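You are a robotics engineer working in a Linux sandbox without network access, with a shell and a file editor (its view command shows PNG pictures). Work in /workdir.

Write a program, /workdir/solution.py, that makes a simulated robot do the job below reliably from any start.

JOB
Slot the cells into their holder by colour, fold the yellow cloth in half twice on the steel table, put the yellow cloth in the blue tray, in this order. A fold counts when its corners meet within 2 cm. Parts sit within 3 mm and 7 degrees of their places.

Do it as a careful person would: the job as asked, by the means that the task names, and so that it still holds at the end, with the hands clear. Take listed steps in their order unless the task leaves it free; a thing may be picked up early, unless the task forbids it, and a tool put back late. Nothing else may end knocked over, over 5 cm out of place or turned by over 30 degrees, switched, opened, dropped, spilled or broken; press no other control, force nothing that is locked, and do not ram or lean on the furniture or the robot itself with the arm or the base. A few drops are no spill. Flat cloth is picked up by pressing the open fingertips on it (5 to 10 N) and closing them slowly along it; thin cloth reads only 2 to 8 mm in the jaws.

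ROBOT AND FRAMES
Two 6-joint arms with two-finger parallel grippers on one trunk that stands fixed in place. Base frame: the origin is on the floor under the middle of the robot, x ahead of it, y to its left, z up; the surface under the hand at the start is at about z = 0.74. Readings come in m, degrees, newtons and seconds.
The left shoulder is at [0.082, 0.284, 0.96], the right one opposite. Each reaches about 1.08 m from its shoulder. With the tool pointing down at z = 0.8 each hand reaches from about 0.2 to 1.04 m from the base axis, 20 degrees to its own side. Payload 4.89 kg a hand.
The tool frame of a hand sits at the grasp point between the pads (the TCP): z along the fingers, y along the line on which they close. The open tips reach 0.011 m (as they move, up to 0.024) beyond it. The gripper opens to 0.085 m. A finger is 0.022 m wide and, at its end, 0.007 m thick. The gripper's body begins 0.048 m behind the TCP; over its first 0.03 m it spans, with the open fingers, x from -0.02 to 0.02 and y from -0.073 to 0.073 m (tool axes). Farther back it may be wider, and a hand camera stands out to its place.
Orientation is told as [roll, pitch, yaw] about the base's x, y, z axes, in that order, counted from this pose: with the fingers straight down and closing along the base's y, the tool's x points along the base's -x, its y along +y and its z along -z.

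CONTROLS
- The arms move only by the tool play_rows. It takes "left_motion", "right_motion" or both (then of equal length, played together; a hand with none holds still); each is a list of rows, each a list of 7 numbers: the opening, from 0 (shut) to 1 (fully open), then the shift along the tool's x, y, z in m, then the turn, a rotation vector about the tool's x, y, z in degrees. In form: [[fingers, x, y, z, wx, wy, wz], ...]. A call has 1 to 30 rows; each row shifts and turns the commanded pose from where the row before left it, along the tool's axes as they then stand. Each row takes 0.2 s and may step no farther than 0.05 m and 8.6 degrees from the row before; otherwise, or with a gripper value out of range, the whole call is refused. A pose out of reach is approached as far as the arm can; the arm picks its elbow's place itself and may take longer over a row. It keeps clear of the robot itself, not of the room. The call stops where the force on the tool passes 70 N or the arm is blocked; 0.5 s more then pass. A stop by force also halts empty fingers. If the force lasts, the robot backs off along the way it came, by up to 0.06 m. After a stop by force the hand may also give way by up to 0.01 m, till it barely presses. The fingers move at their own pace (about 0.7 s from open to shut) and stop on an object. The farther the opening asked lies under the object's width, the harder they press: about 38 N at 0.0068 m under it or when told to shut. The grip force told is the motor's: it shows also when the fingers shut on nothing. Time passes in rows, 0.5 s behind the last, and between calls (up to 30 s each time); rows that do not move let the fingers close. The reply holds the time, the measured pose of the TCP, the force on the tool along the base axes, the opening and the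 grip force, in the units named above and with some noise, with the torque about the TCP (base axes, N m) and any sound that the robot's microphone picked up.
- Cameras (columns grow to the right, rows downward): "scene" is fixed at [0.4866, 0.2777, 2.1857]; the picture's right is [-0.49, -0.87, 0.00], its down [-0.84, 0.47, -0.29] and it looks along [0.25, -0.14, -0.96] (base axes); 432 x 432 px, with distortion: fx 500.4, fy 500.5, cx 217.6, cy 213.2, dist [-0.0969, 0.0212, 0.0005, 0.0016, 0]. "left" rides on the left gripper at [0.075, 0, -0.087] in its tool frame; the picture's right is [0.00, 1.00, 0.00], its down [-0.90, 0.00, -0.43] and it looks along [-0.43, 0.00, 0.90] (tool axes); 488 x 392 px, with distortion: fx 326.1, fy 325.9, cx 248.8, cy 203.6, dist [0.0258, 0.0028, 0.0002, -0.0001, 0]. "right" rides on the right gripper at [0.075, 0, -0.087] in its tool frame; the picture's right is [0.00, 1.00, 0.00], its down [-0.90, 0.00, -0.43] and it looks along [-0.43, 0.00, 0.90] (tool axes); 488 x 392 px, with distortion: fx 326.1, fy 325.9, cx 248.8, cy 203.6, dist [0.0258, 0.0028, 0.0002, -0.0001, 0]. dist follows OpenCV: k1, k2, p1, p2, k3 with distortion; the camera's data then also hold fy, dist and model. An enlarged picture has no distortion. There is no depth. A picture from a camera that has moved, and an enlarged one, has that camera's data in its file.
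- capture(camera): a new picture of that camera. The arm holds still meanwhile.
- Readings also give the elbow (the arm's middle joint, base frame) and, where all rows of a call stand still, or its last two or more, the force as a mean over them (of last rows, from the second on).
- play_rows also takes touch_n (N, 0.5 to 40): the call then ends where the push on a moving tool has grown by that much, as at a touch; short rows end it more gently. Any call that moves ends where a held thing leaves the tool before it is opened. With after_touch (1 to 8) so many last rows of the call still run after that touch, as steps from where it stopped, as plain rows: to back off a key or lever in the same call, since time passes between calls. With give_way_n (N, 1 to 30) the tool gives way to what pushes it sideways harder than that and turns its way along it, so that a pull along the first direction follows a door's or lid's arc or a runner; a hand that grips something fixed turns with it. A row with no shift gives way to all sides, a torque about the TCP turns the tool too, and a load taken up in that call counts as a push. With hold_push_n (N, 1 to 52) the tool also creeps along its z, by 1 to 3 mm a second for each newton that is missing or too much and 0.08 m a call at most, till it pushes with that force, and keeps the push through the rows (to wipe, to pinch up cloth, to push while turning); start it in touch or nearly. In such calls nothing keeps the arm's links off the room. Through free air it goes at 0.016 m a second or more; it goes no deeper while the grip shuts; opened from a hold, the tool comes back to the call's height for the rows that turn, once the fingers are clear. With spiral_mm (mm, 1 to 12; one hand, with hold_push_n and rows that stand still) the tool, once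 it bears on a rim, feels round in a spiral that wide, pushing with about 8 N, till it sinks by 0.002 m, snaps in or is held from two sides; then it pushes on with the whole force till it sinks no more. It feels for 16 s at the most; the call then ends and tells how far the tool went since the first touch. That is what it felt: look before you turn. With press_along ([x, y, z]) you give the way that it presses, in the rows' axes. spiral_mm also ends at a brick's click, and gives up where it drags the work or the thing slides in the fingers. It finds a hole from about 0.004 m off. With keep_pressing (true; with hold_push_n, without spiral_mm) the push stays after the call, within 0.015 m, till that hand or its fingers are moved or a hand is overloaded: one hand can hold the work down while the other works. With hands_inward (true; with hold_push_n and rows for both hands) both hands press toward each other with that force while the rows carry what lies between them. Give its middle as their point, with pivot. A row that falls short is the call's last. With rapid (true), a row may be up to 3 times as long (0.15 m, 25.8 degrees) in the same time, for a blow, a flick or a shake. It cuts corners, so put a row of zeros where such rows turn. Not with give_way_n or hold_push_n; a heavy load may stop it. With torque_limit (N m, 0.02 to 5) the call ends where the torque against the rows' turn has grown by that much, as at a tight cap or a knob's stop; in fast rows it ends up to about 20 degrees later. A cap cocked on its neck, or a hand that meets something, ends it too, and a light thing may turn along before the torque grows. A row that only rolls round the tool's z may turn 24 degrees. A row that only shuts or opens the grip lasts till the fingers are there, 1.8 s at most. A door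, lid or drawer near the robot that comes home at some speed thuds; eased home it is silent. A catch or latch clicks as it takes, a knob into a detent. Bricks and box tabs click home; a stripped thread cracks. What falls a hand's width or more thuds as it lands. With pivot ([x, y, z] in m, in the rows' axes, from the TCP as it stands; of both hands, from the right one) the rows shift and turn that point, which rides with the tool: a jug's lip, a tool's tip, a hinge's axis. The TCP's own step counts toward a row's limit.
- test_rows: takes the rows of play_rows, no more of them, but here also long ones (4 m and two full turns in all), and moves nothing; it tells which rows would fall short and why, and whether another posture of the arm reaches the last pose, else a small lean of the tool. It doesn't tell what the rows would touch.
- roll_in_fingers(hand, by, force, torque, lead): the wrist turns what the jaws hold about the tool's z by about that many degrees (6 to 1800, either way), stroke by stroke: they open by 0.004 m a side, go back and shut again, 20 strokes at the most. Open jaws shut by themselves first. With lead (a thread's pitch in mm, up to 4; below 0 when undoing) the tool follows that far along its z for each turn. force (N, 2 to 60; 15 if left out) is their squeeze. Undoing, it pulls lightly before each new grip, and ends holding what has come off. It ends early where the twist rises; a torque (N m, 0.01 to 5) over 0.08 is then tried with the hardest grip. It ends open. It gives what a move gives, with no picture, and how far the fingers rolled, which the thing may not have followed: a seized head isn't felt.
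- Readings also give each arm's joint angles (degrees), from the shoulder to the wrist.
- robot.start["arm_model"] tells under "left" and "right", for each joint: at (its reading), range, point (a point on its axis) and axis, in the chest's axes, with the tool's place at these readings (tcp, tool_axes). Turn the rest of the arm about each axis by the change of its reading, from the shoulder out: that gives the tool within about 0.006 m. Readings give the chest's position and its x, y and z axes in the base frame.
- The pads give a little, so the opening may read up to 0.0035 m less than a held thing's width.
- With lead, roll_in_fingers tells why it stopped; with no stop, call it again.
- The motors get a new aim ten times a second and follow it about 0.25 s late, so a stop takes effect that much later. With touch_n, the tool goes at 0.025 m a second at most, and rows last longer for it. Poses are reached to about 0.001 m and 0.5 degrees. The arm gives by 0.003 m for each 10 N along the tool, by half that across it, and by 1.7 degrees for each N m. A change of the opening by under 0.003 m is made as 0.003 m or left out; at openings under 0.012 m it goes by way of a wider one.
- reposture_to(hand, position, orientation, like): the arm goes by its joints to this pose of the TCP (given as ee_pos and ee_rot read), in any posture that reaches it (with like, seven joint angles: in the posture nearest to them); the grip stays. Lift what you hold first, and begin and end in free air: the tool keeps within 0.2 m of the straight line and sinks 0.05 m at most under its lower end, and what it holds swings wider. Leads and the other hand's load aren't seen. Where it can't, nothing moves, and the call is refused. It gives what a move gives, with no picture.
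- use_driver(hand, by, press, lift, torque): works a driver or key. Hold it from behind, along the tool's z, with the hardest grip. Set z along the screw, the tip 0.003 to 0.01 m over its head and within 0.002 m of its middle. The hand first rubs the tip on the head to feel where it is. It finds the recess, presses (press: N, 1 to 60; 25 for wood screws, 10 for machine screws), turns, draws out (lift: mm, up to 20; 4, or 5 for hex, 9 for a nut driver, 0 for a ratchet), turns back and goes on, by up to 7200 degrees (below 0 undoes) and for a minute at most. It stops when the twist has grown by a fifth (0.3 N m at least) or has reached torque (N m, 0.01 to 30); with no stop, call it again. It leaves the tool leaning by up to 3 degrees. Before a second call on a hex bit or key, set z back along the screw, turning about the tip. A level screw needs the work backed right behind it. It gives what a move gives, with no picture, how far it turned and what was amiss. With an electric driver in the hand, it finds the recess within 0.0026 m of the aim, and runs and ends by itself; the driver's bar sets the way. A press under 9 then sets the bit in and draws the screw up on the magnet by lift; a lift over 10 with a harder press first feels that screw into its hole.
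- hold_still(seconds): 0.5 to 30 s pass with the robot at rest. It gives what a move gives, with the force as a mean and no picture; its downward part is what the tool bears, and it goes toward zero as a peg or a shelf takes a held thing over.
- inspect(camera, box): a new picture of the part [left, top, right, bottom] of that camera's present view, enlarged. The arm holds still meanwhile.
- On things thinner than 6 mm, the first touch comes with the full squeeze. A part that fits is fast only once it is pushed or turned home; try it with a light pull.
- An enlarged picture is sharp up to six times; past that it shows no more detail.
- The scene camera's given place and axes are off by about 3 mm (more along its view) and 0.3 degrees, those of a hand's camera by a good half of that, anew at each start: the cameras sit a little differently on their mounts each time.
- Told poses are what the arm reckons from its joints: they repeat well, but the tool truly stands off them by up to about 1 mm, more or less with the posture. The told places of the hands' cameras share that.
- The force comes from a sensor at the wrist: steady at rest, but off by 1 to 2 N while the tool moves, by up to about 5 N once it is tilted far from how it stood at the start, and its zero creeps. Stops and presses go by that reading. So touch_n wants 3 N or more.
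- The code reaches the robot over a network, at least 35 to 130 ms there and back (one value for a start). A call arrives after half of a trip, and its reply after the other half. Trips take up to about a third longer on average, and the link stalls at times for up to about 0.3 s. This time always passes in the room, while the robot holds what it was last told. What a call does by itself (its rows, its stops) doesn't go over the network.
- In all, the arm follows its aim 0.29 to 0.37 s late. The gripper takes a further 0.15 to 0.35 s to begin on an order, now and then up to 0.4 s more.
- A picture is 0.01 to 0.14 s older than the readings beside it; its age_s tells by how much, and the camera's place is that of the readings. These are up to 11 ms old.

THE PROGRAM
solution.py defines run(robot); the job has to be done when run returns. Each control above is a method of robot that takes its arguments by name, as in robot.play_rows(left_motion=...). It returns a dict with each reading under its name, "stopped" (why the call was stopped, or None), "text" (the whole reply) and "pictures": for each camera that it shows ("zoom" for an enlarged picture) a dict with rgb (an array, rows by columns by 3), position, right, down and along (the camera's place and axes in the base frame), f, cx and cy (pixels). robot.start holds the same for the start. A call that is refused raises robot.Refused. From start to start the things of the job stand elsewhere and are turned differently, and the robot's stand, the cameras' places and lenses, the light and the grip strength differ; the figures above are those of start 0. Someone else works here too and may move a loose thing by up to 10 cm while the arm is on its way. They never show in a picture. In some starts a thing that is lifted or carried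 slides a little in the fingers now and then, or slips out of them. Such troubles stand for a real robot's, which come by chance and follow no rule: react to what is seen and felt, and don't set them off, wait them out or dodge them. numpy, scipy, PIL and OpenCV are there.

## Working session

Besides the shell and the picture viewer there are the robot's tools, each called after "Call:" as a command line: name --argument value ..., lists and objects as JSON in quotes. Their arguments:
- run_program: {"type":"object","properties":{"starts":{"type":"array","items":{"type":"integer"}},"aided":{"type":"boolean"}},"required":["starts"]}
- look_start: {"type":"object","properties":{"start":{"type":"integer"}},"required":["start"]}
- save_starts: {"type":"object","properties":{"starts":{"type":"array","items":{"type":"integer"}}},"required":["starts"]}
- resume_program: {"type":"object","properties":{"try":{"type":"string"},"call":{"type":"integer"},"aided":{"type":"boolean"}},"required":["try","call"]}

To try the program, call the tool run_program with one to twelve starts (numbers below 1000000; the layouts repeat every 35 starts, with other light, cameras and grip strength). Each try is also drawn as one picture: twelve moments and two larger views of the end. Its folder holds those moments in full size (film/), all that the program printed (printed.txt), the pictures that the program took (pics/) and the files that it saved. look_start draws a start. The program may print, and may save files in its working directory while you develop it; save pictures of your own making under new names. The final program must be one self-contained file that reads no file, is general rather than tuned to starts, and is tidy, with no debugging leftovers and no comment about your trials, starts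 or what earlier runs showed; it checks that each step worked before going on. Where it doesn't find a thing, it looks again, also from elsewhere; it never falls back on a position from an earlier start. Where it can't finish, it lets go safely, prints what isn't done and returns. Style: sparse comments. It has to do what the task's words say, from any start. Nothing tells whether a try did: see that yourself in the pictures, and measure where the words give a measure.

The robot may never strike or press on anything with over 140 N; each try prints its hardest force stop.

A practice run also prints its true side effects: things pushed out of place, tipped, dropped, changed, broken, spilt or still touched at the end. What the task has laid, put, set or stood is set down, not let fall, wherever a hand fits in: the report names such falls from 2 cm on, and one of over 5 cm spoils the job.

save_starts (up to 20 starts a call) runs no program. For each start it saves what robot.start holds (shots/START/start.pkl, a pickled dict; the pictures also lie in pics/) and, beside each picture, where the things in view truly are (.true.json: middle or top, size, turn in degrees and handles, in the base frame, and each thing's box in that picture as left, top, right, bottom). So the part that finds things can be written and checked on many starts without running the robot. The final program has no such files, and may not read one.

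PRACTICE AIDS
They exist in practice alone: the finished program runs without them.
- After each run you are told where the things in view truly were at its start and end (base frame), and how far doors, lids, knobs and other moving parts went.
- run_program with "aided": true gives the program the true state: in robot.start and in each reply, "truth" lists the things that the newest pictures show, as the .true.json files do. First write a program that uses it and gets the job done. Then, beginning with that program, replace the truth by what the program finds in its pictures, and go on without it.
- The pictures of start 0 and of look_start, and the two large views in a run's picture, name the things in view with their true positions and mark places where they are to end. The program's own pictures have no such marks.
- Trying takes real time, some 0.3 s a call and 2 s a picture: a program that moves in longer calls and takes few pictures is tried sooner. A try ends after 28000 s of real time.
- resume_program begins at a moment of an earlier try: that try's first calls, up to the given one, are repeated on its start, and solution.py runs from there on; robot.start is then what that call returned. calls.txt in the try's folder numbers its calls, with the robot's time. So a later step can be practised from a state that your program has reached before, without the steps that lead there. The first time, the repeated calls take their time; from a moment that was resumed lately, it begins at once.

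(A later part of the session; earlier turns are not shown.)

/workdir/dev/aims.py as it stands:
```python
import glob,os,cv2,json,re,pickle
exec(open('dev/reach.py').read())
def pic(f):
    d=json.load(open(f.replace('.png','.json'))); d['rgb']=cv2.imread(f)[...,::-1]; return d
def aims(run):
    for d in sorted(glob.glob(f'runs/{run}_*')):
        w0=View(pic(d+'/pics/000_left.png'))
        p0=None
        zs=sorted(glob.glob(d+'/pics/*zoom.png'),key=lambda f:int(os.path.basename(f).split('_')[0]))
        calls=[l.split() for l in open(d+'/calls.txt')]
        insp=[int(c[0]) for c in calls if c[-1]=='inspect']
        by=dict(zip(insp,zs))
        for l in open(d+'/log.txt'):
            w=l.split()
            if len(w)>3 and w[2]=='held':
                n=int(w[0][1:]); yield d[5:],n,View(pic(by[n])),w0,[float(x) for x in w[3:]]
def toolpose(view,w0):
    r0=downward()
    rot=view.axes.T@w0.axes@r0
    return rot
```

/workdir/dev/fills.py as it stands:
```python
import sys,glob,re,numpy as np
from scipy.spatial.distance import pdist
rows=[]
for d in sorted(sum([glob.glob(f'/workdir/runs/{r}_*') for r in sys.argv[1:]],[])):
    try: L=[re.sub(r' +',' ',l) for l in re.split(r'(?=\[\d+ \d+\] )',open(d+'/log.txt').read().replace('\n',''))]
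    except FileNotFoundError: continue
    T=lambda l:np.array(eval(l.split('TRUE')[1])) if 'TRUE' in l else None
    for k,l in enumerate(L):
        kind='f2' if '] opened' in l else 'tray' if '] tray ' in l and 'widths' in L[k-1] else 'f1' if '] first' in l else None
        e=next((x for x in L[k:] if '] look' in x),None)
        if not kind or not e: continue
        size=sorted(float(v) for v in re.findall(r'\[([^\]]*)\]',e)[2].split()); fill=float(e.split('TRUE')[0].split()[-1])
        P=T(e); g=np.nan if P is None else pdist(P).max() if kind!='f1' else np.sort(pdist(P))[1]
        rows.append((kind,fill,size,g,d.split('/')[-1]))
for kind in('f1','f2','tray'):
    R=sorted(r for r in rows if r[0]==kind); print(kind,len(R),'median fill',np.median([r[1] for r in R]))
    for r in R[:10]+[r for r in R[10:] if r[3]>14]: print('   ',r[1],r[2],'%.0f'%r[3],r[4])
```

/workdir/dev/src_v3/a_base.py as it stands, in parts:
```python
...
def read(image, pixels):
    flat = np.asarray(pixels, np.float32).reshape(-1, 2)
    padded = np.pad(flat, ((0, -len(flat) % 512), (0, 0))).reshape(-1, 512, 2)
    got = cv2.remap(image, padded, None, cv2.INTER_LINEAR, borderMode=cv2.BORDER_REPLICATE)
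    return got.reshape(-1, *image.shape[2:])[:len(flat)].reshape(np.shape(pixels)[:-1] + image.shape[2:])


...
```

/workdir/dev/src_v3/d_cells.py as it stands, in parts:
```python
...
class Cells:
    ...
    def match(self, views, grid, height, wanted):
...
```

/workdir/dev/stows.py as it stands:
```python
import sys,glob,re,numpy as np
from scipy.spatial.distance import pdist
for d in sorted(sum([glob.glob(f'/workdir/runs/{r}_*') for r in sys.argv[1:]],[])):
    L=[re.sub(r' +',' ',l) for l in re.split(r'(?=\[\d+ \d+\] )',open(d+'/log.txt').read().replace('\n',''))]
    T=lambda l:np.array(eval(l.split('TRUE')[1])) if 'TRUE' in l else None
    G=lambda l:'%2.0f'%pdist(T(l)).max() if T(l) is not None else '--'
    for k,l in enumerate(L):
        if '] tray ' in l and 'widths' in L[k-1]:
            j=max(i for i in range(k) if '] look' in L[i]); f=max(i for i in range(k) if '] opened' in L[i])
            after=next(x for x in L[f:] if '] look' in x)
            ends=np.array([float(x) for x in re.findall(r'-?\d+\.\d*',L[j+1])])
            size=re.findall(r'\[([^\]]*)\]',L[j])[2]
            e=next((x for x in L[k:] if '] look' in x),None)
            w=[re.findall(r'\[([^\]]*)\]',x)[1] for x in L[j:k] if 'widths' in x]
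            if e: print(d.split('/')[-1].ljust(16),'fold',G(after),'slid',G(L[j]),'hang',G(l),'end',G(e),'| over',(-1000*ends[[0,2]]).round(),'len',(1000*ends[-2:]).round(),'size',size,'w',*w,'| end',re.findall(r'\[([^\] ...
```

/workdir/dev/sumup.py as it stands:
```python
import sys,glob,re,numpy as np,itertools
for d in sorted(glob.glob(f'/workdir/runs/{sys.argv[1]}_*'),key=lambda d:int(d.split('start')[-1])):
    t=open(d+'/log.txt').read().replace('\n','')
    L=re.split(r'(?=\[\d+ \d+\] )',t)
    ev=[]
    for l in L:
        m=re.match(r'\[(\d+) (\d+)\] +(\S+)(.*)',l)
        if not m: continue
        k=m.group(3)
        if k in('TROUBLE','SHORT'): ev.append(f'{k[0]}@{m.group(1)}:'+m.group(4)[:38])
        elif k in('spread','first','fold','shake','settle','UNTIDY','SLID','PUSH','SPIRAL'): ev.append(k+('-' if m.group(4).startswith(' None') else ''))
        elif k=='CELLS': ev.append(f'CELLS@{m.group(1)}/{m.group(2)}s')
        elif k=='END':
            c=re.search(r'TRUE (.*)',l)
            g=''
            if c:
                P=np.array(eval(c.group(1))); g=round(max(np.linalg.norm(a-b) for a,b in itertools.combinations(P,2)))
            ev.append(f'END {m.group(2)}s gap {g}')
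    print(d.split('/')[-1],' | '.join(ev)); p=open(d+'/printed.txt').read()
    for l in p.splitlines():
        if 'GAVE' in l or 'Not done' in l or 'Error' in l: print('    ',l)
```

```bash
cd /workdir; python3 dev/sumup.py 047; python3 dev/stows.py 047; python3 dev/folds.py 047; python3 dev/fills.py 047; cat dev/rect.py dev/tail.py
```

```text
047_start1 PUSH | CELLS@190/317s | spread | first | fold | UNTIDY | spread- | shake | spread- | spread | spread | spread | S@372: {'left': (array([0.6691, 0.0139, 0.81 | T@373: a hand fell short of its goal | S@375: {'left': (array([0.6686, 0.0148, 0.89 | spread | spread | T@409: stopped in row 2 (right hand): the he | spread | first | fold | settle | END 1015s gap 11
047_start3 PUSH | CELLS@203/350s | spread | first | fold | UNTIDY | spread- | shake | spread | spread- | spread | spread | first | fold | settle | END 903s gap 9
047_start6 PUSH | PUSH | PUSH | CELLS@191/331s | spread | first | fold | UNTIDY | spread- | shake | spread- | spread- | spread- | spread | first | fold | settle | END 899s gap 7
047_start9 PUSH | CELLS@187/312s | spread | first | fold | UNTIDY | spread- | shake | spread- | spread | spread | spread | spread | spread | spread | first | fold | settle | END 1011s gap 8
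047_start11 CELLS@177/299s | spread | first | fold | UNTIDY | spread- | shake | spread | T@303: stopped in row 8 (left hand): the for | spread- | spread | spread | spread | spread | spread | spread | shake | spread | spread | spread | first | fold | T@533: the tray is not in sight | UNTIDY | spread | spread | T@565: it is not in the fingers | spread | spread | spread | spread | spread | spread | shake | spread- | spread | spread | first | fold | T@793: the tray is not in sight | UNTIDY | spread | T@805: it has moved | spread | END 1853s gap 89
     GAVE UP the cloth is not folded and in the tray
047_start16 PUSH | PUSH | CELLS@173/278s | spread | first | fold | UNTIDY | spread- | shake | spread- | spread | spread- | spread | spread | spread | spread | first | fold | settle | END 945s gap 7
047_start17 PUSH | PUSH | PUSH | SPIRAL | PUSH | PUSH | SPIRAL | PUSH | PUSH | SPIRAL | PUSH | CELLS@186/310s | spread | first | fold | UNTIDY | spread- | shake | spread | spread- | spread | spread | spread | spread | spread | first | fold | settle | END 1002s gap 11
047_start18 PUSH | CELLS@183/295s | spread | first | UNTIDY | spread | spread | spread | spread | first | UNTIDY | spread | T@349: it is not in the fingers | spread | spread | spread | spread | first | UNTIDY | spread | spread | spread | spread | first | fold | UNTIDY | spread- | shake | spread- | spread | spread- | spread- | spread | T@718: the two pinches are too close togethe | spread- | spread | spread- | spread- | spread- | spread | spread- | spread- | T@817: it is not in the fingers | spread | END 1723s gap 253
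     GAVE UP the cloth is not folded and in the tray
047_start21 CELLS@285/521s | spread | spread | first | fold | T@371: its lower half does not lie flat | UNTIDY | spread | spread | spread | first | fold | UNTIDY | spread- | shake | spread | spread | spread | spread | spread | spread | first | fold | settle | END 1484s gap 7
047_start22 PUSH | CELLS@178/292s | spread | first | fold | UNTIDY | spread- | shake | spread | spread | spread | spread | first | fold | settle | END 858s gap 11
047_start25 CELLS@172/288s | spread | spread | first | fold | UNTIDY | spread- | shake | spread | spread | T@333: it has moved | spread | spread | spread | spread | spread | spread | shake | spread | spread | spread | spread | spread | spread | spread | shake | spread | spread | spread- | spread- | spread | spread | spread | T@629: it has moved | spread | spread | shake | spread | spread | spread | spread | spread | END 1730s gap 397
     GAVE UP the cloth is not folded and in the tray
047_start32 PUSH | T@155: 8 it is not where it was | T@174: 8 it is not where it was | PUSH | CELLS@226/370s | spread | first | fold | UNTIDY | spread- | shake | spread- | spread- | spread | spread | spread | spread- | spread | spread | spread | first | fold | T@499: its lower half does not lie flat | UNTIDY | spread | spread | first | fold | UNTIDY | spread | spread | spread | spread | spread | T@660: it has moved | spread | spread | spread | shake | spread | spread | spread | first | fold | settle | END 1830s gap 13
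047_start1       fold  4 slid  4 hang 20 end  9 | over [28. 17.] len [159. 153.] size 0.1582 0.1598 w 0.0048 0.0045 | end 0.1585 0.1599 0.9612
047_start1       fold  7 slid  7 hang 25 end 11 | over [26. 16.] len [158. 152.] size 0.1589 0.1584 w 0.0048 0.0045 | end 0.1588 0.1611 0.9585
047_start11      fold  6 slid  6 hang 18 end 11 | over [23. 18.] len [158. 154.] size 0.1609 0.1624 w 0.0053 0.0049 | end 0.1621 0.1646 0.9554
047_start11      fold 14 slid 14 hang 52 end 63 | over [24. 16.] len [159. 155.] size 0.1609 0.1629 w 0.0049 0.0046 | end 0.1653 0.1568 0.8105
047_start11      fold 18 slid 17 hang 44 end 36 | over [25. 16.] len [158. 155.] size 0.1603 0.1632 w 0.0049 0.0046 | end 0.1659 0.1338 0.8292
047_start16      fold  9 slid  8 hang 23 end  9 | over [19. 14.] len [159. 157.] size 0.1607 0.1623 w 0.0049 0.0043 | end 0.16 0.16 0.9726
047_start16      fold  5 slid  5 hang 37 end  7 | over [20. 15.] len [157. 158.] size 0.161 0.1626 w 0.0049 0.0043 | end 0.1613 0.1608 0.9633
047_start17      fold  9 slid  9 hang 22 end  9 | over [28. 21.] len [159. 154.] size 0.1578 0.1586 w 0.0048 0.0045 | end 0.158 0.161 0.9578
047_start17      fold 10 slid 10 hang 29 end 11 | over [28. 22.] len [156. 155.] size 0.1568 0.1617 w 0.0051 0.0045 | end 0.1613 0.158  0.9783
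047_start18      fold 11 slid 10 hang 41 end 10 | over [23. 22.] len [158. 155.] size 0.1605 0.1621 w 0.0052 0.0044 | end 0.1586 0.1602 0.9667
047_start21      fold  6 slid  7 hang 43 end 10 | over [15. 19.] len [160. 156.] size 0.1625 0.1602 w 0.005 0.0043 | end 0.158 0.1609 0.9649
047_start21      fold  5 slid  5 hang 18 end  7 | over [19. 15.] len [157. 158.] size 0.1613 0.161  w 0.005 0.0043 | end 0.1603 0.161  0.9664
047_start22      fold  8 slid  7 hang 30 end  8 | over [24. 15.] len [160. 156.] size 0.1616 0.162  w 0.0052 0.0047 | end 0.1613 0.162  0.9638
047_start22      fold 14 slid 12 hang 25 end 11 | over [18. 21.] len [158. 157.] size 0.1627 0.1642 w 0.0047 0.0044 | end 0.1618 0.1617 0.9663
047_start25      fold 10 slid  9 hang 33 end 13 | over [16. 21.] len [161. 161.] size 0.1637 0.1616 w 0.0043 0.0041 | end 0.161 0.162 0.9676
047_start3       fold  8 slid  8 hang 23 end  6 | over [27. 23.] len [155. 158.] size 0.1596 0.1626 w 0.0044 0.0044 | end 0.1597 0.1615 0.9606
047_start3       fold  7 slid  7 hang 15 end  9 | over [26. 22.] len [156. 157.] size 0.1585 0.162  w 0.0048 0.0044 | end 0.1622 0.1613 0.9598
047_start32      fold 11 slid 10 hang 30 end 11 | over [22. 20.] len [161. 162.] size 0.1641 0.1623 w 0.0048 0.0044 | end 0.1615 0.1639 0.9575
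047_start32      fold  9 slid 10 hang 35 end 13 | over [18. 25.] len [158. 158.] size 0.1615 0.1624 w 0.0048 0.0044 | end 0.165 0.1652 0.9448
047_start6       fold  8 slid  9 hang 30 end  9 | over [26. 19.] len [161. 158.] size 0.1621 0.1626 w 0.0043 0.004 | end 0.1626 0.162  0.9584
047_start6       fold  7 slid  7 hang 28 end  7 | over [26. 18.] len [160. 156.] size 0.1612 0.1637 w 0.0043 0.004 | end 0.1629 0.1607 0.9508
047_start9       fold  8 slid  7 hang 35 end  9 | over [23. 18.] len [158. 156.] size 0.1606 0.1615 w 0.0049 0.0043 | end 0.161 0.162 0.959
047_start9       fold  7 slid  7 hang 27 end  8 | over [26. 16.] len [159. 154.] size 0.161 0.1618 w 0.0043 0.0041 | end 0.162 0.161 0.9646
047_start1 near[16, 36] f1 [[-4,1],[-2,3]] f2 [0.0,0.0] near[35, 73] f1 [[-4,4],[-2,7]] f2 [2.5,3.0] end [5,11,4]
047_start11 near[36, 58] f1 [[-3,-4],[7,-2]] f2 [-0.5,1.0] near[32, 35] f1 [[-2,3],[-7,7]] f2 [3.5,2.5] near[20, 37] f1 [[-1,-3],[-2,5]] f2 [6.0,2.5] end [42,78,11]
047_start16 near[34, 37] f1 [[-4,3],[-3,5]] f2 [-1.0,3.0] near[35, 36] f1 [[-4,2],[-6,2]] f2 [-0.5,0.0] end [6,5,3]
047_start17 near[20, 40] f1 [[0,1],[-2,5]] f2 [3.0,-1.5] near[35, 39] f1 [[-6,-1],[-1,-2]] f2 [1.0,6.5] end [9,6,6]
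047_start18 near[31, 35] f1 [[29,18],[-3,21]] near[18, 22] f1 [[31,17],[-3,19]] near[17, 34] f1 [[25,20],[8,17]] near[12, 29] f1 [[-4,-1],[0,-3]] f2 [7.0,-1.0] end [247,130,0]
047_start21 near[35, 35] f1 [[-3,2],[-1,10]] f2 [3.0,-3.0] near[33, 34] f1 [[-3,-3],[-4,2]] f2 [-2.0,0.0] near[35, 36] f1 [[-1,3],[-5,6]] f2 [-0.5,-0.5] end [4,6,4]
047_start22 near[35, 35] f1 [[-5,2],[-6,5]] f2 [-2.0,1.0] near[17, 75] f1 [[-1,1],[-6,7]] f2 [-3.0,6.0] end [7,8,10]
047_start25 near[36, 38] f1 [[-5,-6],[-2,2]] f2 [-5.5,1.0] end [252,307,9]
047_start3 near[35, 36] f1 [[-4,1],[-4,5]] f2 [3.0,-3.0] near[28, 35] f1 [[-4,-2],[-5,5]] f2 [1.5,-1.5] end [7,5,4]
047_start32 near[31, 36] f1 [[-2,3],[-4,3]] f2 [-4.0,2.0] near[32, 38] f1 [[-8,-5],[-2,1]] f2 [168.0,-1.0] near[34, 34] f1 [[-9,1],[-12,-2]] f2 [2.5,-11.5] near[35, 36] f1 [[-3,-9],[-4,-3]] f2 [2.0,1.0] end [11,9,3]
047_start6 near[33, 37] f1 [[-3,3],[-4,4]] f2 [0.5,0.0] near[23, 40] f1 [[-2,6],[-4,9]] f2 [5.0,-0.5] end [2,5,6]
047_start9 near[26, 34] f1 [[-4,1],[-5,0]] f2 [0.0,0.5] near[12, 36] f1 [[-5,2],[-5,6]] f2 [3.0,0.5] end [7,4,5]
f1 29 median fill 0.9692
    0.9045 [0.1722, 0.3338] 35 047_start18
    0.9079 [0.172, 0.3333] 34 047_start18
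    0.9117 [0.168, 0.332] 32 047_start18
    0.9468 [0.1607, 0.3209] 12 047_start32
    0.9507 [0.1615, 0.3179] 7 047_start3
    0.9601 [0.1599, 0.3224] 7 047_start11
    0.9656 [0.1611, 0.323] 6 047_start3
    0.9662 [0.1594, 0.321] 5 047_start21
    0.9663 [0.161, 0.323] 8 047_start22
    0.9669 [0.1593, 0.32] 10 047_start17
    0.971 [0.1608, 0.3214] 14 047_start11
f2 24 median fill 0.97285
    0.9463 [0.162, 0.178] 36 047_start32
    0.9642 [0.1572, 0.1635] 10 047_start17
    0.9655 [0.1608, 0.1608] 6 047_start21
    0.9678 [0.161, 0.163] 9 047_start32
    0.9679 [0.1589, 0.1624] 11 047_start18
    0.9695 [0.159, 0.1627] 14 047_start11
    0.9697 [0.1571, 0.1595] 7 047_start1
    0.9708 [0.1601, 0.1629] 7 047_start6
    0.9709 [0.1591, 0.1618] 7 047_start9
    0.9714 [0.1581, 0.1594] 4 047_start1
    0.9731 [0.159, 0.163] 14 047_start22
    0.9732 [0.1582, 0.1623] 18 047_start11
tray 23 median fill 0.9606
    0.8105 [0.1568, 0.1653] 63 047_start11
    0.8292 [0.1338, 0.1659] 36 047_start11
    0.9448 [0.165, 0.1652] 13 047_start32
    0.9508 [0.1607, 0.1629] 7 047_start6
    0.9554 [0.1621, 0.1646] 11 047_start11
    0.9575 [0.1615, 0.1639] 11 047_start32
    0.9578 [0.158, 0.161] 9 047_start17
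    0.9584 [0.162, 0.1626] 9 047_start6
    0.9585 [0.1588, 0.1611] 11 047_start1
    0.959 [0.161, 0.162] 9 047_start9
# rect.py RUNDIR [first call]: rectified pictures at every cloth "look"
exec(open('dev/aims.py').read())
import sys
ims=[]
for d in sorted(sum((glob.glob(f'runs/{a}') for a in sys.argv[1:]),[])):
    fs=sorted(glob.glob(d+'/pics/*.png'),key=lambda f:int(os.path.basename(f).split('_')[0]))
    calls=[l.split() for l in open(d+'/calls.txt')]
    caps=[int(c[0]) for c in calls if c[-1] in('inspect','capture')]
    L=re.split(r'(?=\[\d+ \d+\] )',open(d+'/log.txt').read().replace('\n',''))
    fs=[f for f in fs if not os.path.basename(f).startswith('000')]
    by=dict(zip(caps,fs))
    edge=0.57
    for k,l in enumerate(L):
        m=re.match(r'\[(\d+) \d+\] bench \S+ (\S+)',l)
        if m: edge=float(m.group(2))
        m=re.match(r'\[(\d+) \d+\] edge (\S+)',l)
        if m: edge=float(m.group(2))
        m=re.match(r'\[(\d+) \d+\] look \[(.*?)\]',l)
        if not m: continue
        if k+1<len(L) and re.match(r'\[\d+ \d+\] look',L[k+1]): continue
        p=pic(by[int(m.group(1))]); v=View(p)
        mid=np.array([float(x) for x in m.group(2).split()])+[edge,0]
        G=Grid(mid-0.19,mid+0.19,0.00084)
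        im=read(np.ascontiguousarray(p['rgb'][...,::-1]),v.project(at(G.xy,0.742))).copy()
        t=re.search(r'TRUE (\[\[.*?\]\])',l)
        if t:
            for i,c in enumerate(eval(t.group(1))):
                q=G.index([c[0]/1000+edge,c[1]/1000])[::-1]; cv2.circle(im,tuple(map(int,q)),4,[(255,0,255),(255,255,0),(0,255,0),(0,0,0)][i],2)
        nxt=L[k+1] if k+1<len(L) else ''
        g=re.match(r'\[(\d+) \d+\] (spread|first) (\{.*?\})',nxt)
        if g:
            for h,(xy,yaw,*_) in eval(g.group(3),{'array':np.array}).items():
                for sg in(-1,1):
                    c=xy+sg*PINCH/2*heading(yaw+90)
                    a,b=G.index(c+0.011*heading(yaw))[::-1],G.index(c-0.011*heading(yaw))[::-1]
                    cv2.line(im,tuple(map(int,a)),tuple(map(int,b)),(0,0,255) if h=='right' else (255,0,0),2)
        im=im[::-1,::-1].copy()
        cv2.putText(im,d[5:]+' '+m.group(1),(3,13),0,0.6,(0,255,0),1)
        ws=[]
        for x in L[k+1:]:
            if re.match(r'\[\d+ \d+\] look',x): break
            if any(w in x for w in('widths','TROUB','stretch','shake','bring','turn back')): ws.append(x)
        for i,w in enumerate(ws[:6]): cv2.putText(im,w.split(']',1)[1].strip()[:30],(3,32+17*i),0,0.55,(255,255,255),1)
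        ims.append(im[:450,:450])
ims=[cv2.resize(i,(310,310),interpolation=cv2.INTER_AREA) for i in ims[:36]]
while len(ims)%6: ims.append(0*ims[0])
cv2.imwrite('view/a.png',np.vstack([np.hstack(ims[i:i+6]) for i in range(0,len(ims),6)]))
import sys,re
for r in sys.argv[1:]:
    L=re.split(r'(?=\[\d+ \d+\] )',open(f'runs/{r}/log.txt').read().replace('\n',''))
    k=[i for i,l in enumerate(L) if '] first' in l]
    print('==',r)
    for l in L[k[-1]-2:]:
        if 'halfway' in l and 0: continue
        print(re.sub(r' +',' ',l)[:210])
```

```bash
cd /workdir && python3 - <<'EOF'
import re
def show(r,a,b):
    L=re.split(r'(?=\[\d+ \d+\] )',open(f'runs/{r}/log.txt').read().replace('\n',''))
    print('==',r)
    for l in L:
        m=re.match(r'\[(\d+)',l)
        if m and a<=int(m.group(1))<=b: print(re.sub(r' +',' ',l)[:230])
show('047_start18',195,330)
show('047_start21',360,372)
show('047_start32',490,500)
EOF
python3 dev/rect.py 047_start18
```

```text
== 047_start18
[195 314] edge 0.62
[199 323] look [ 0.2026 -0.2291] [0.2503 0.1874] 0.9369 0.6798 TRUE [[226,-150,1],[296,-247,1],[232,-325,1],[80,-141,1]]
[199 323] halfway 0.16 [0.0149, 0.0131, 0.0379] [-0.472, -0.276] 0.3214
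[199 323] spread {'left': (array([ 0.7247, -0.1564]), -86.0810574380506, -90), 'right': (array([ 0.8352, -0.2926]), 167.3078859817997, 90)} 0 [1.05, 0.21, 0.15, 0.06] 0.32
[201 328] agreed 0.981
[203 341] widths [0.0072, 0.0064]
[204 343] widths [0.0024, 0.0024]
[208 347] stretch 0.2083 0.6817
[209 351] widths [0.0024, 0.0024]
[219 360] stretch 0.2767 2.1004
[220 365] widths [0.0024, 0.0024]
[224 375] look [ 0.1691 -0.1287] [0.2848 0.3193] 0.5727 0.9688 TRUE [[31,26,1],[35,-290,1],[289,-287,3],[283,29,5]]
[224 375] halfway 0.3129 [0.0026, 0.0011, 0.0009] [-0.02, 0.006] 0.8878
[224 375] first {'left': (array([0.8019, 0.0103]), -88.72238774941832), 'right': (array([ 0.8074, -0.271 ]), 91.27761225058168)}
[226 379] agreed 0.9571
[228 389] widths [0.0024, 0.0024]
[229 391] widths [0.0024, 0.0024]
[230 394] widths [0.0024, 0.0024]
[231 398] widths [0.0024, 0.0024]
[235 408] look [ 0.1107 -0.1268] [0.172 0.3333] 1.7642 0.9079 TRUE [[54,38,1],[40,-276,2],[43,-297,1],[25,20,2]]
[235 408] UNTIDY 1
[235 408] halfway 0.3153 [0.0015, 0.014, 0.029] [-0.05, -0.131] 0.5247
[235 408] spread {'left': (array([0.7835, 0.0169]), -89.40248128676234, -90), 'right': (array([ 0.7845, -0.2703]), 91.6130387003312, 90)} 0 [1.0, 0.83, 0.1, 0.08] 0.52
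[237 413] agreed 0.9762
[239 425] widths [0.0032, 0.0072]
[240 426] widths [0.0032, 0.0044]
[240 426] stretch 0.2879 0.4517
[241 429] widths [0.0032, 0.0044]
[255 442] stretch 0.2916 2.3526
[256 447] widths [0.0032, 0.0044]
[260 457] look [ 0.2398 -0.1275] [0.1688 0.3329] 1.1061 0.8847 TRUE [[194,38,1],[173,-275,3],[175,-297,1],[157,20,1]]
[262 458] look [ 0.24 -0.1277] [0.1688 0.3331] 0.954 0.8849 TRUE [[194,38,1],[173,-275,3],[175,-297,1],[157,20,1]]
[262 458] halfway 0.3138 [0.0024, 0.0222, 0.0349] [-0.095, -0.257] 0.5015
[262 458] spread {'left': (array([0.8024, 0.003 ]), -89.30033840888916, -90), 'right': (array([ 0.8174, -0.2764]), 95.23055763525849, 90)} 1 [1.15, 0.04, 0.0, 0.0] 0.5
[264 463] agreed 0.9905
[266 471] widths [0.0032, 0.0032]
[267 473] widths [0.0032, 0.0032]
[267 473] stretch 0.28 0.7463
[268 476] widths [0.0032, 0.0032]
[279 486] stretch 0.2862 4.6491
[280 491] widths [0.0032, 0.0032]
[284 502] look [ 0.2502 -0.1235] [0.1572 0.3309] 7.0543 0.8814 TRUE [[312,45,10],[348,-262,12],[286,-284,4],[275,30,11]]
[286 504] look [ 0.2517 -0.1231] [0.1572 0.3308] 6.2932 0.8823 TRUE [[312,45,10],[348,-262,12],[286,-284,4],[275,30,11]]
[286 504] halfway 0.3179 [0.003, 0.0349, 0.0267] [-0.091, -0.222] 0.4623
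[286 504] spread {'left': (array([0.8201, 0.0162]), -87.1435124533296, -90), 'right': (array([ 0.8375, -0.2673]), 97.0360793841923, 90)} 2 [0.83, 0.12, 0.01, 0.0] 0.46
[288 508] agreed 0.9833
[290 522] widths [0.0024, 0.0064]
[291 523] widths [0.0024, 0.0032]
[291 523] stretch 0.2842 1.4682
[292 526] widths [0.0024, 0.0032]
[303 537] stretch 0.2874 2.2995
[304 541] widths [0.0024, 0.0032]
[308 552] look [ 0.2164 -0.1361] [0.1804 0.3312] 3.4226 0.9332 TRUE [[123,24,1],[167,-271,1],[213,-303,1],[170,8,1]]
[310 553] look [ 0.2166 -0.1357] [0.1799 0.3309] 3.383 0.9349 TRUE [[123,24,1],[167,-271,1],[213,-303,1],[170,8,1]]
[310 553] halfway 0.2977 [0.0044, 0.014, 0.0141] [-0.056, 0.111] 0.5609
[310 553] spread {'left': (array([0.7677, 0.0083]), -84.90857793785136, -90), 'right': (array([ 0.7965, -0.262 ]), 81.19377905276923, 90)} 3 [0.33, 0.29, 0.08, 0.02] 0.56
[312 558] agreed 0.9976
[314 572] widths [0.0076, 0.0024]
[315 574] widths [0.002, 0.0024]
[315 574] stretch 0.2722 0.5181
[316 577] widths [0.002, 0.0024]
[329 589] stretch 0.28 2.55
[330 594] widths [0.002, 0.0024]
== 047_start21
[362 698] under [array([ 4.2, -0.1, -0.2]), array([-5.3, 3.6, -1.1])]
[363 701] widths [0.0026, 0.0026]
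[364 705] widths [0.0026, 0.0026]
[366 714] widths [0.0026, 0.0026]
[368 714] corners [[ 0.0408 0.0193] [ 0.0549 -0.1236]] 7.4526 0.0687 -0.0511 TRUE [[92,-118,74],[92,-115,71],[54,-132,14],[58,-129,10]]
[371 715] corners [[ 0.0415 0.0202] [ 0.0542 -0.1213]] 6.9659 0.0687 -0.0497 TRUE [[88,-133,55],[88,-131,53],[54,-132,14],[58,-129,10]]
[371 715] TROUBLE its lower half does not lie flat
== 047_start32
[490 1004] look [ 0.1406 -0.0015] [0.32 0.161] 0.0 0.9658 TRUE [[-23,-73,-5],[290,-78,1],[288,-79,2],[-18,-81,-1]]
[490 1004] ends [[-0.0192 0.0793] [-0.023 -0.0811]] -0.3234 [0.3204 0.3179]
[490 1004] fold -0.0009 [0.0192 0.023 ]
[493 1013] under [array([-1.4, 0. , -2.2]), array([1.1, 0.7, 2.5])]
[494 1016] widths [0.0028, 0.0028]
[495 1020] widths [0.0024, 0.0028]
[497 1030] widths [0.0024, 0.0028]
[499 1030] corners [[ 0.034 0.0685] [ 0.0381 -0.0774]] 3.085 0.0572 -0.0049 TRUE [[91,-72,75],[42,-85,6],[40,-84,5],[94,-79,71]]
[499 1030] TROUBLE its lower half does not lie flat
```

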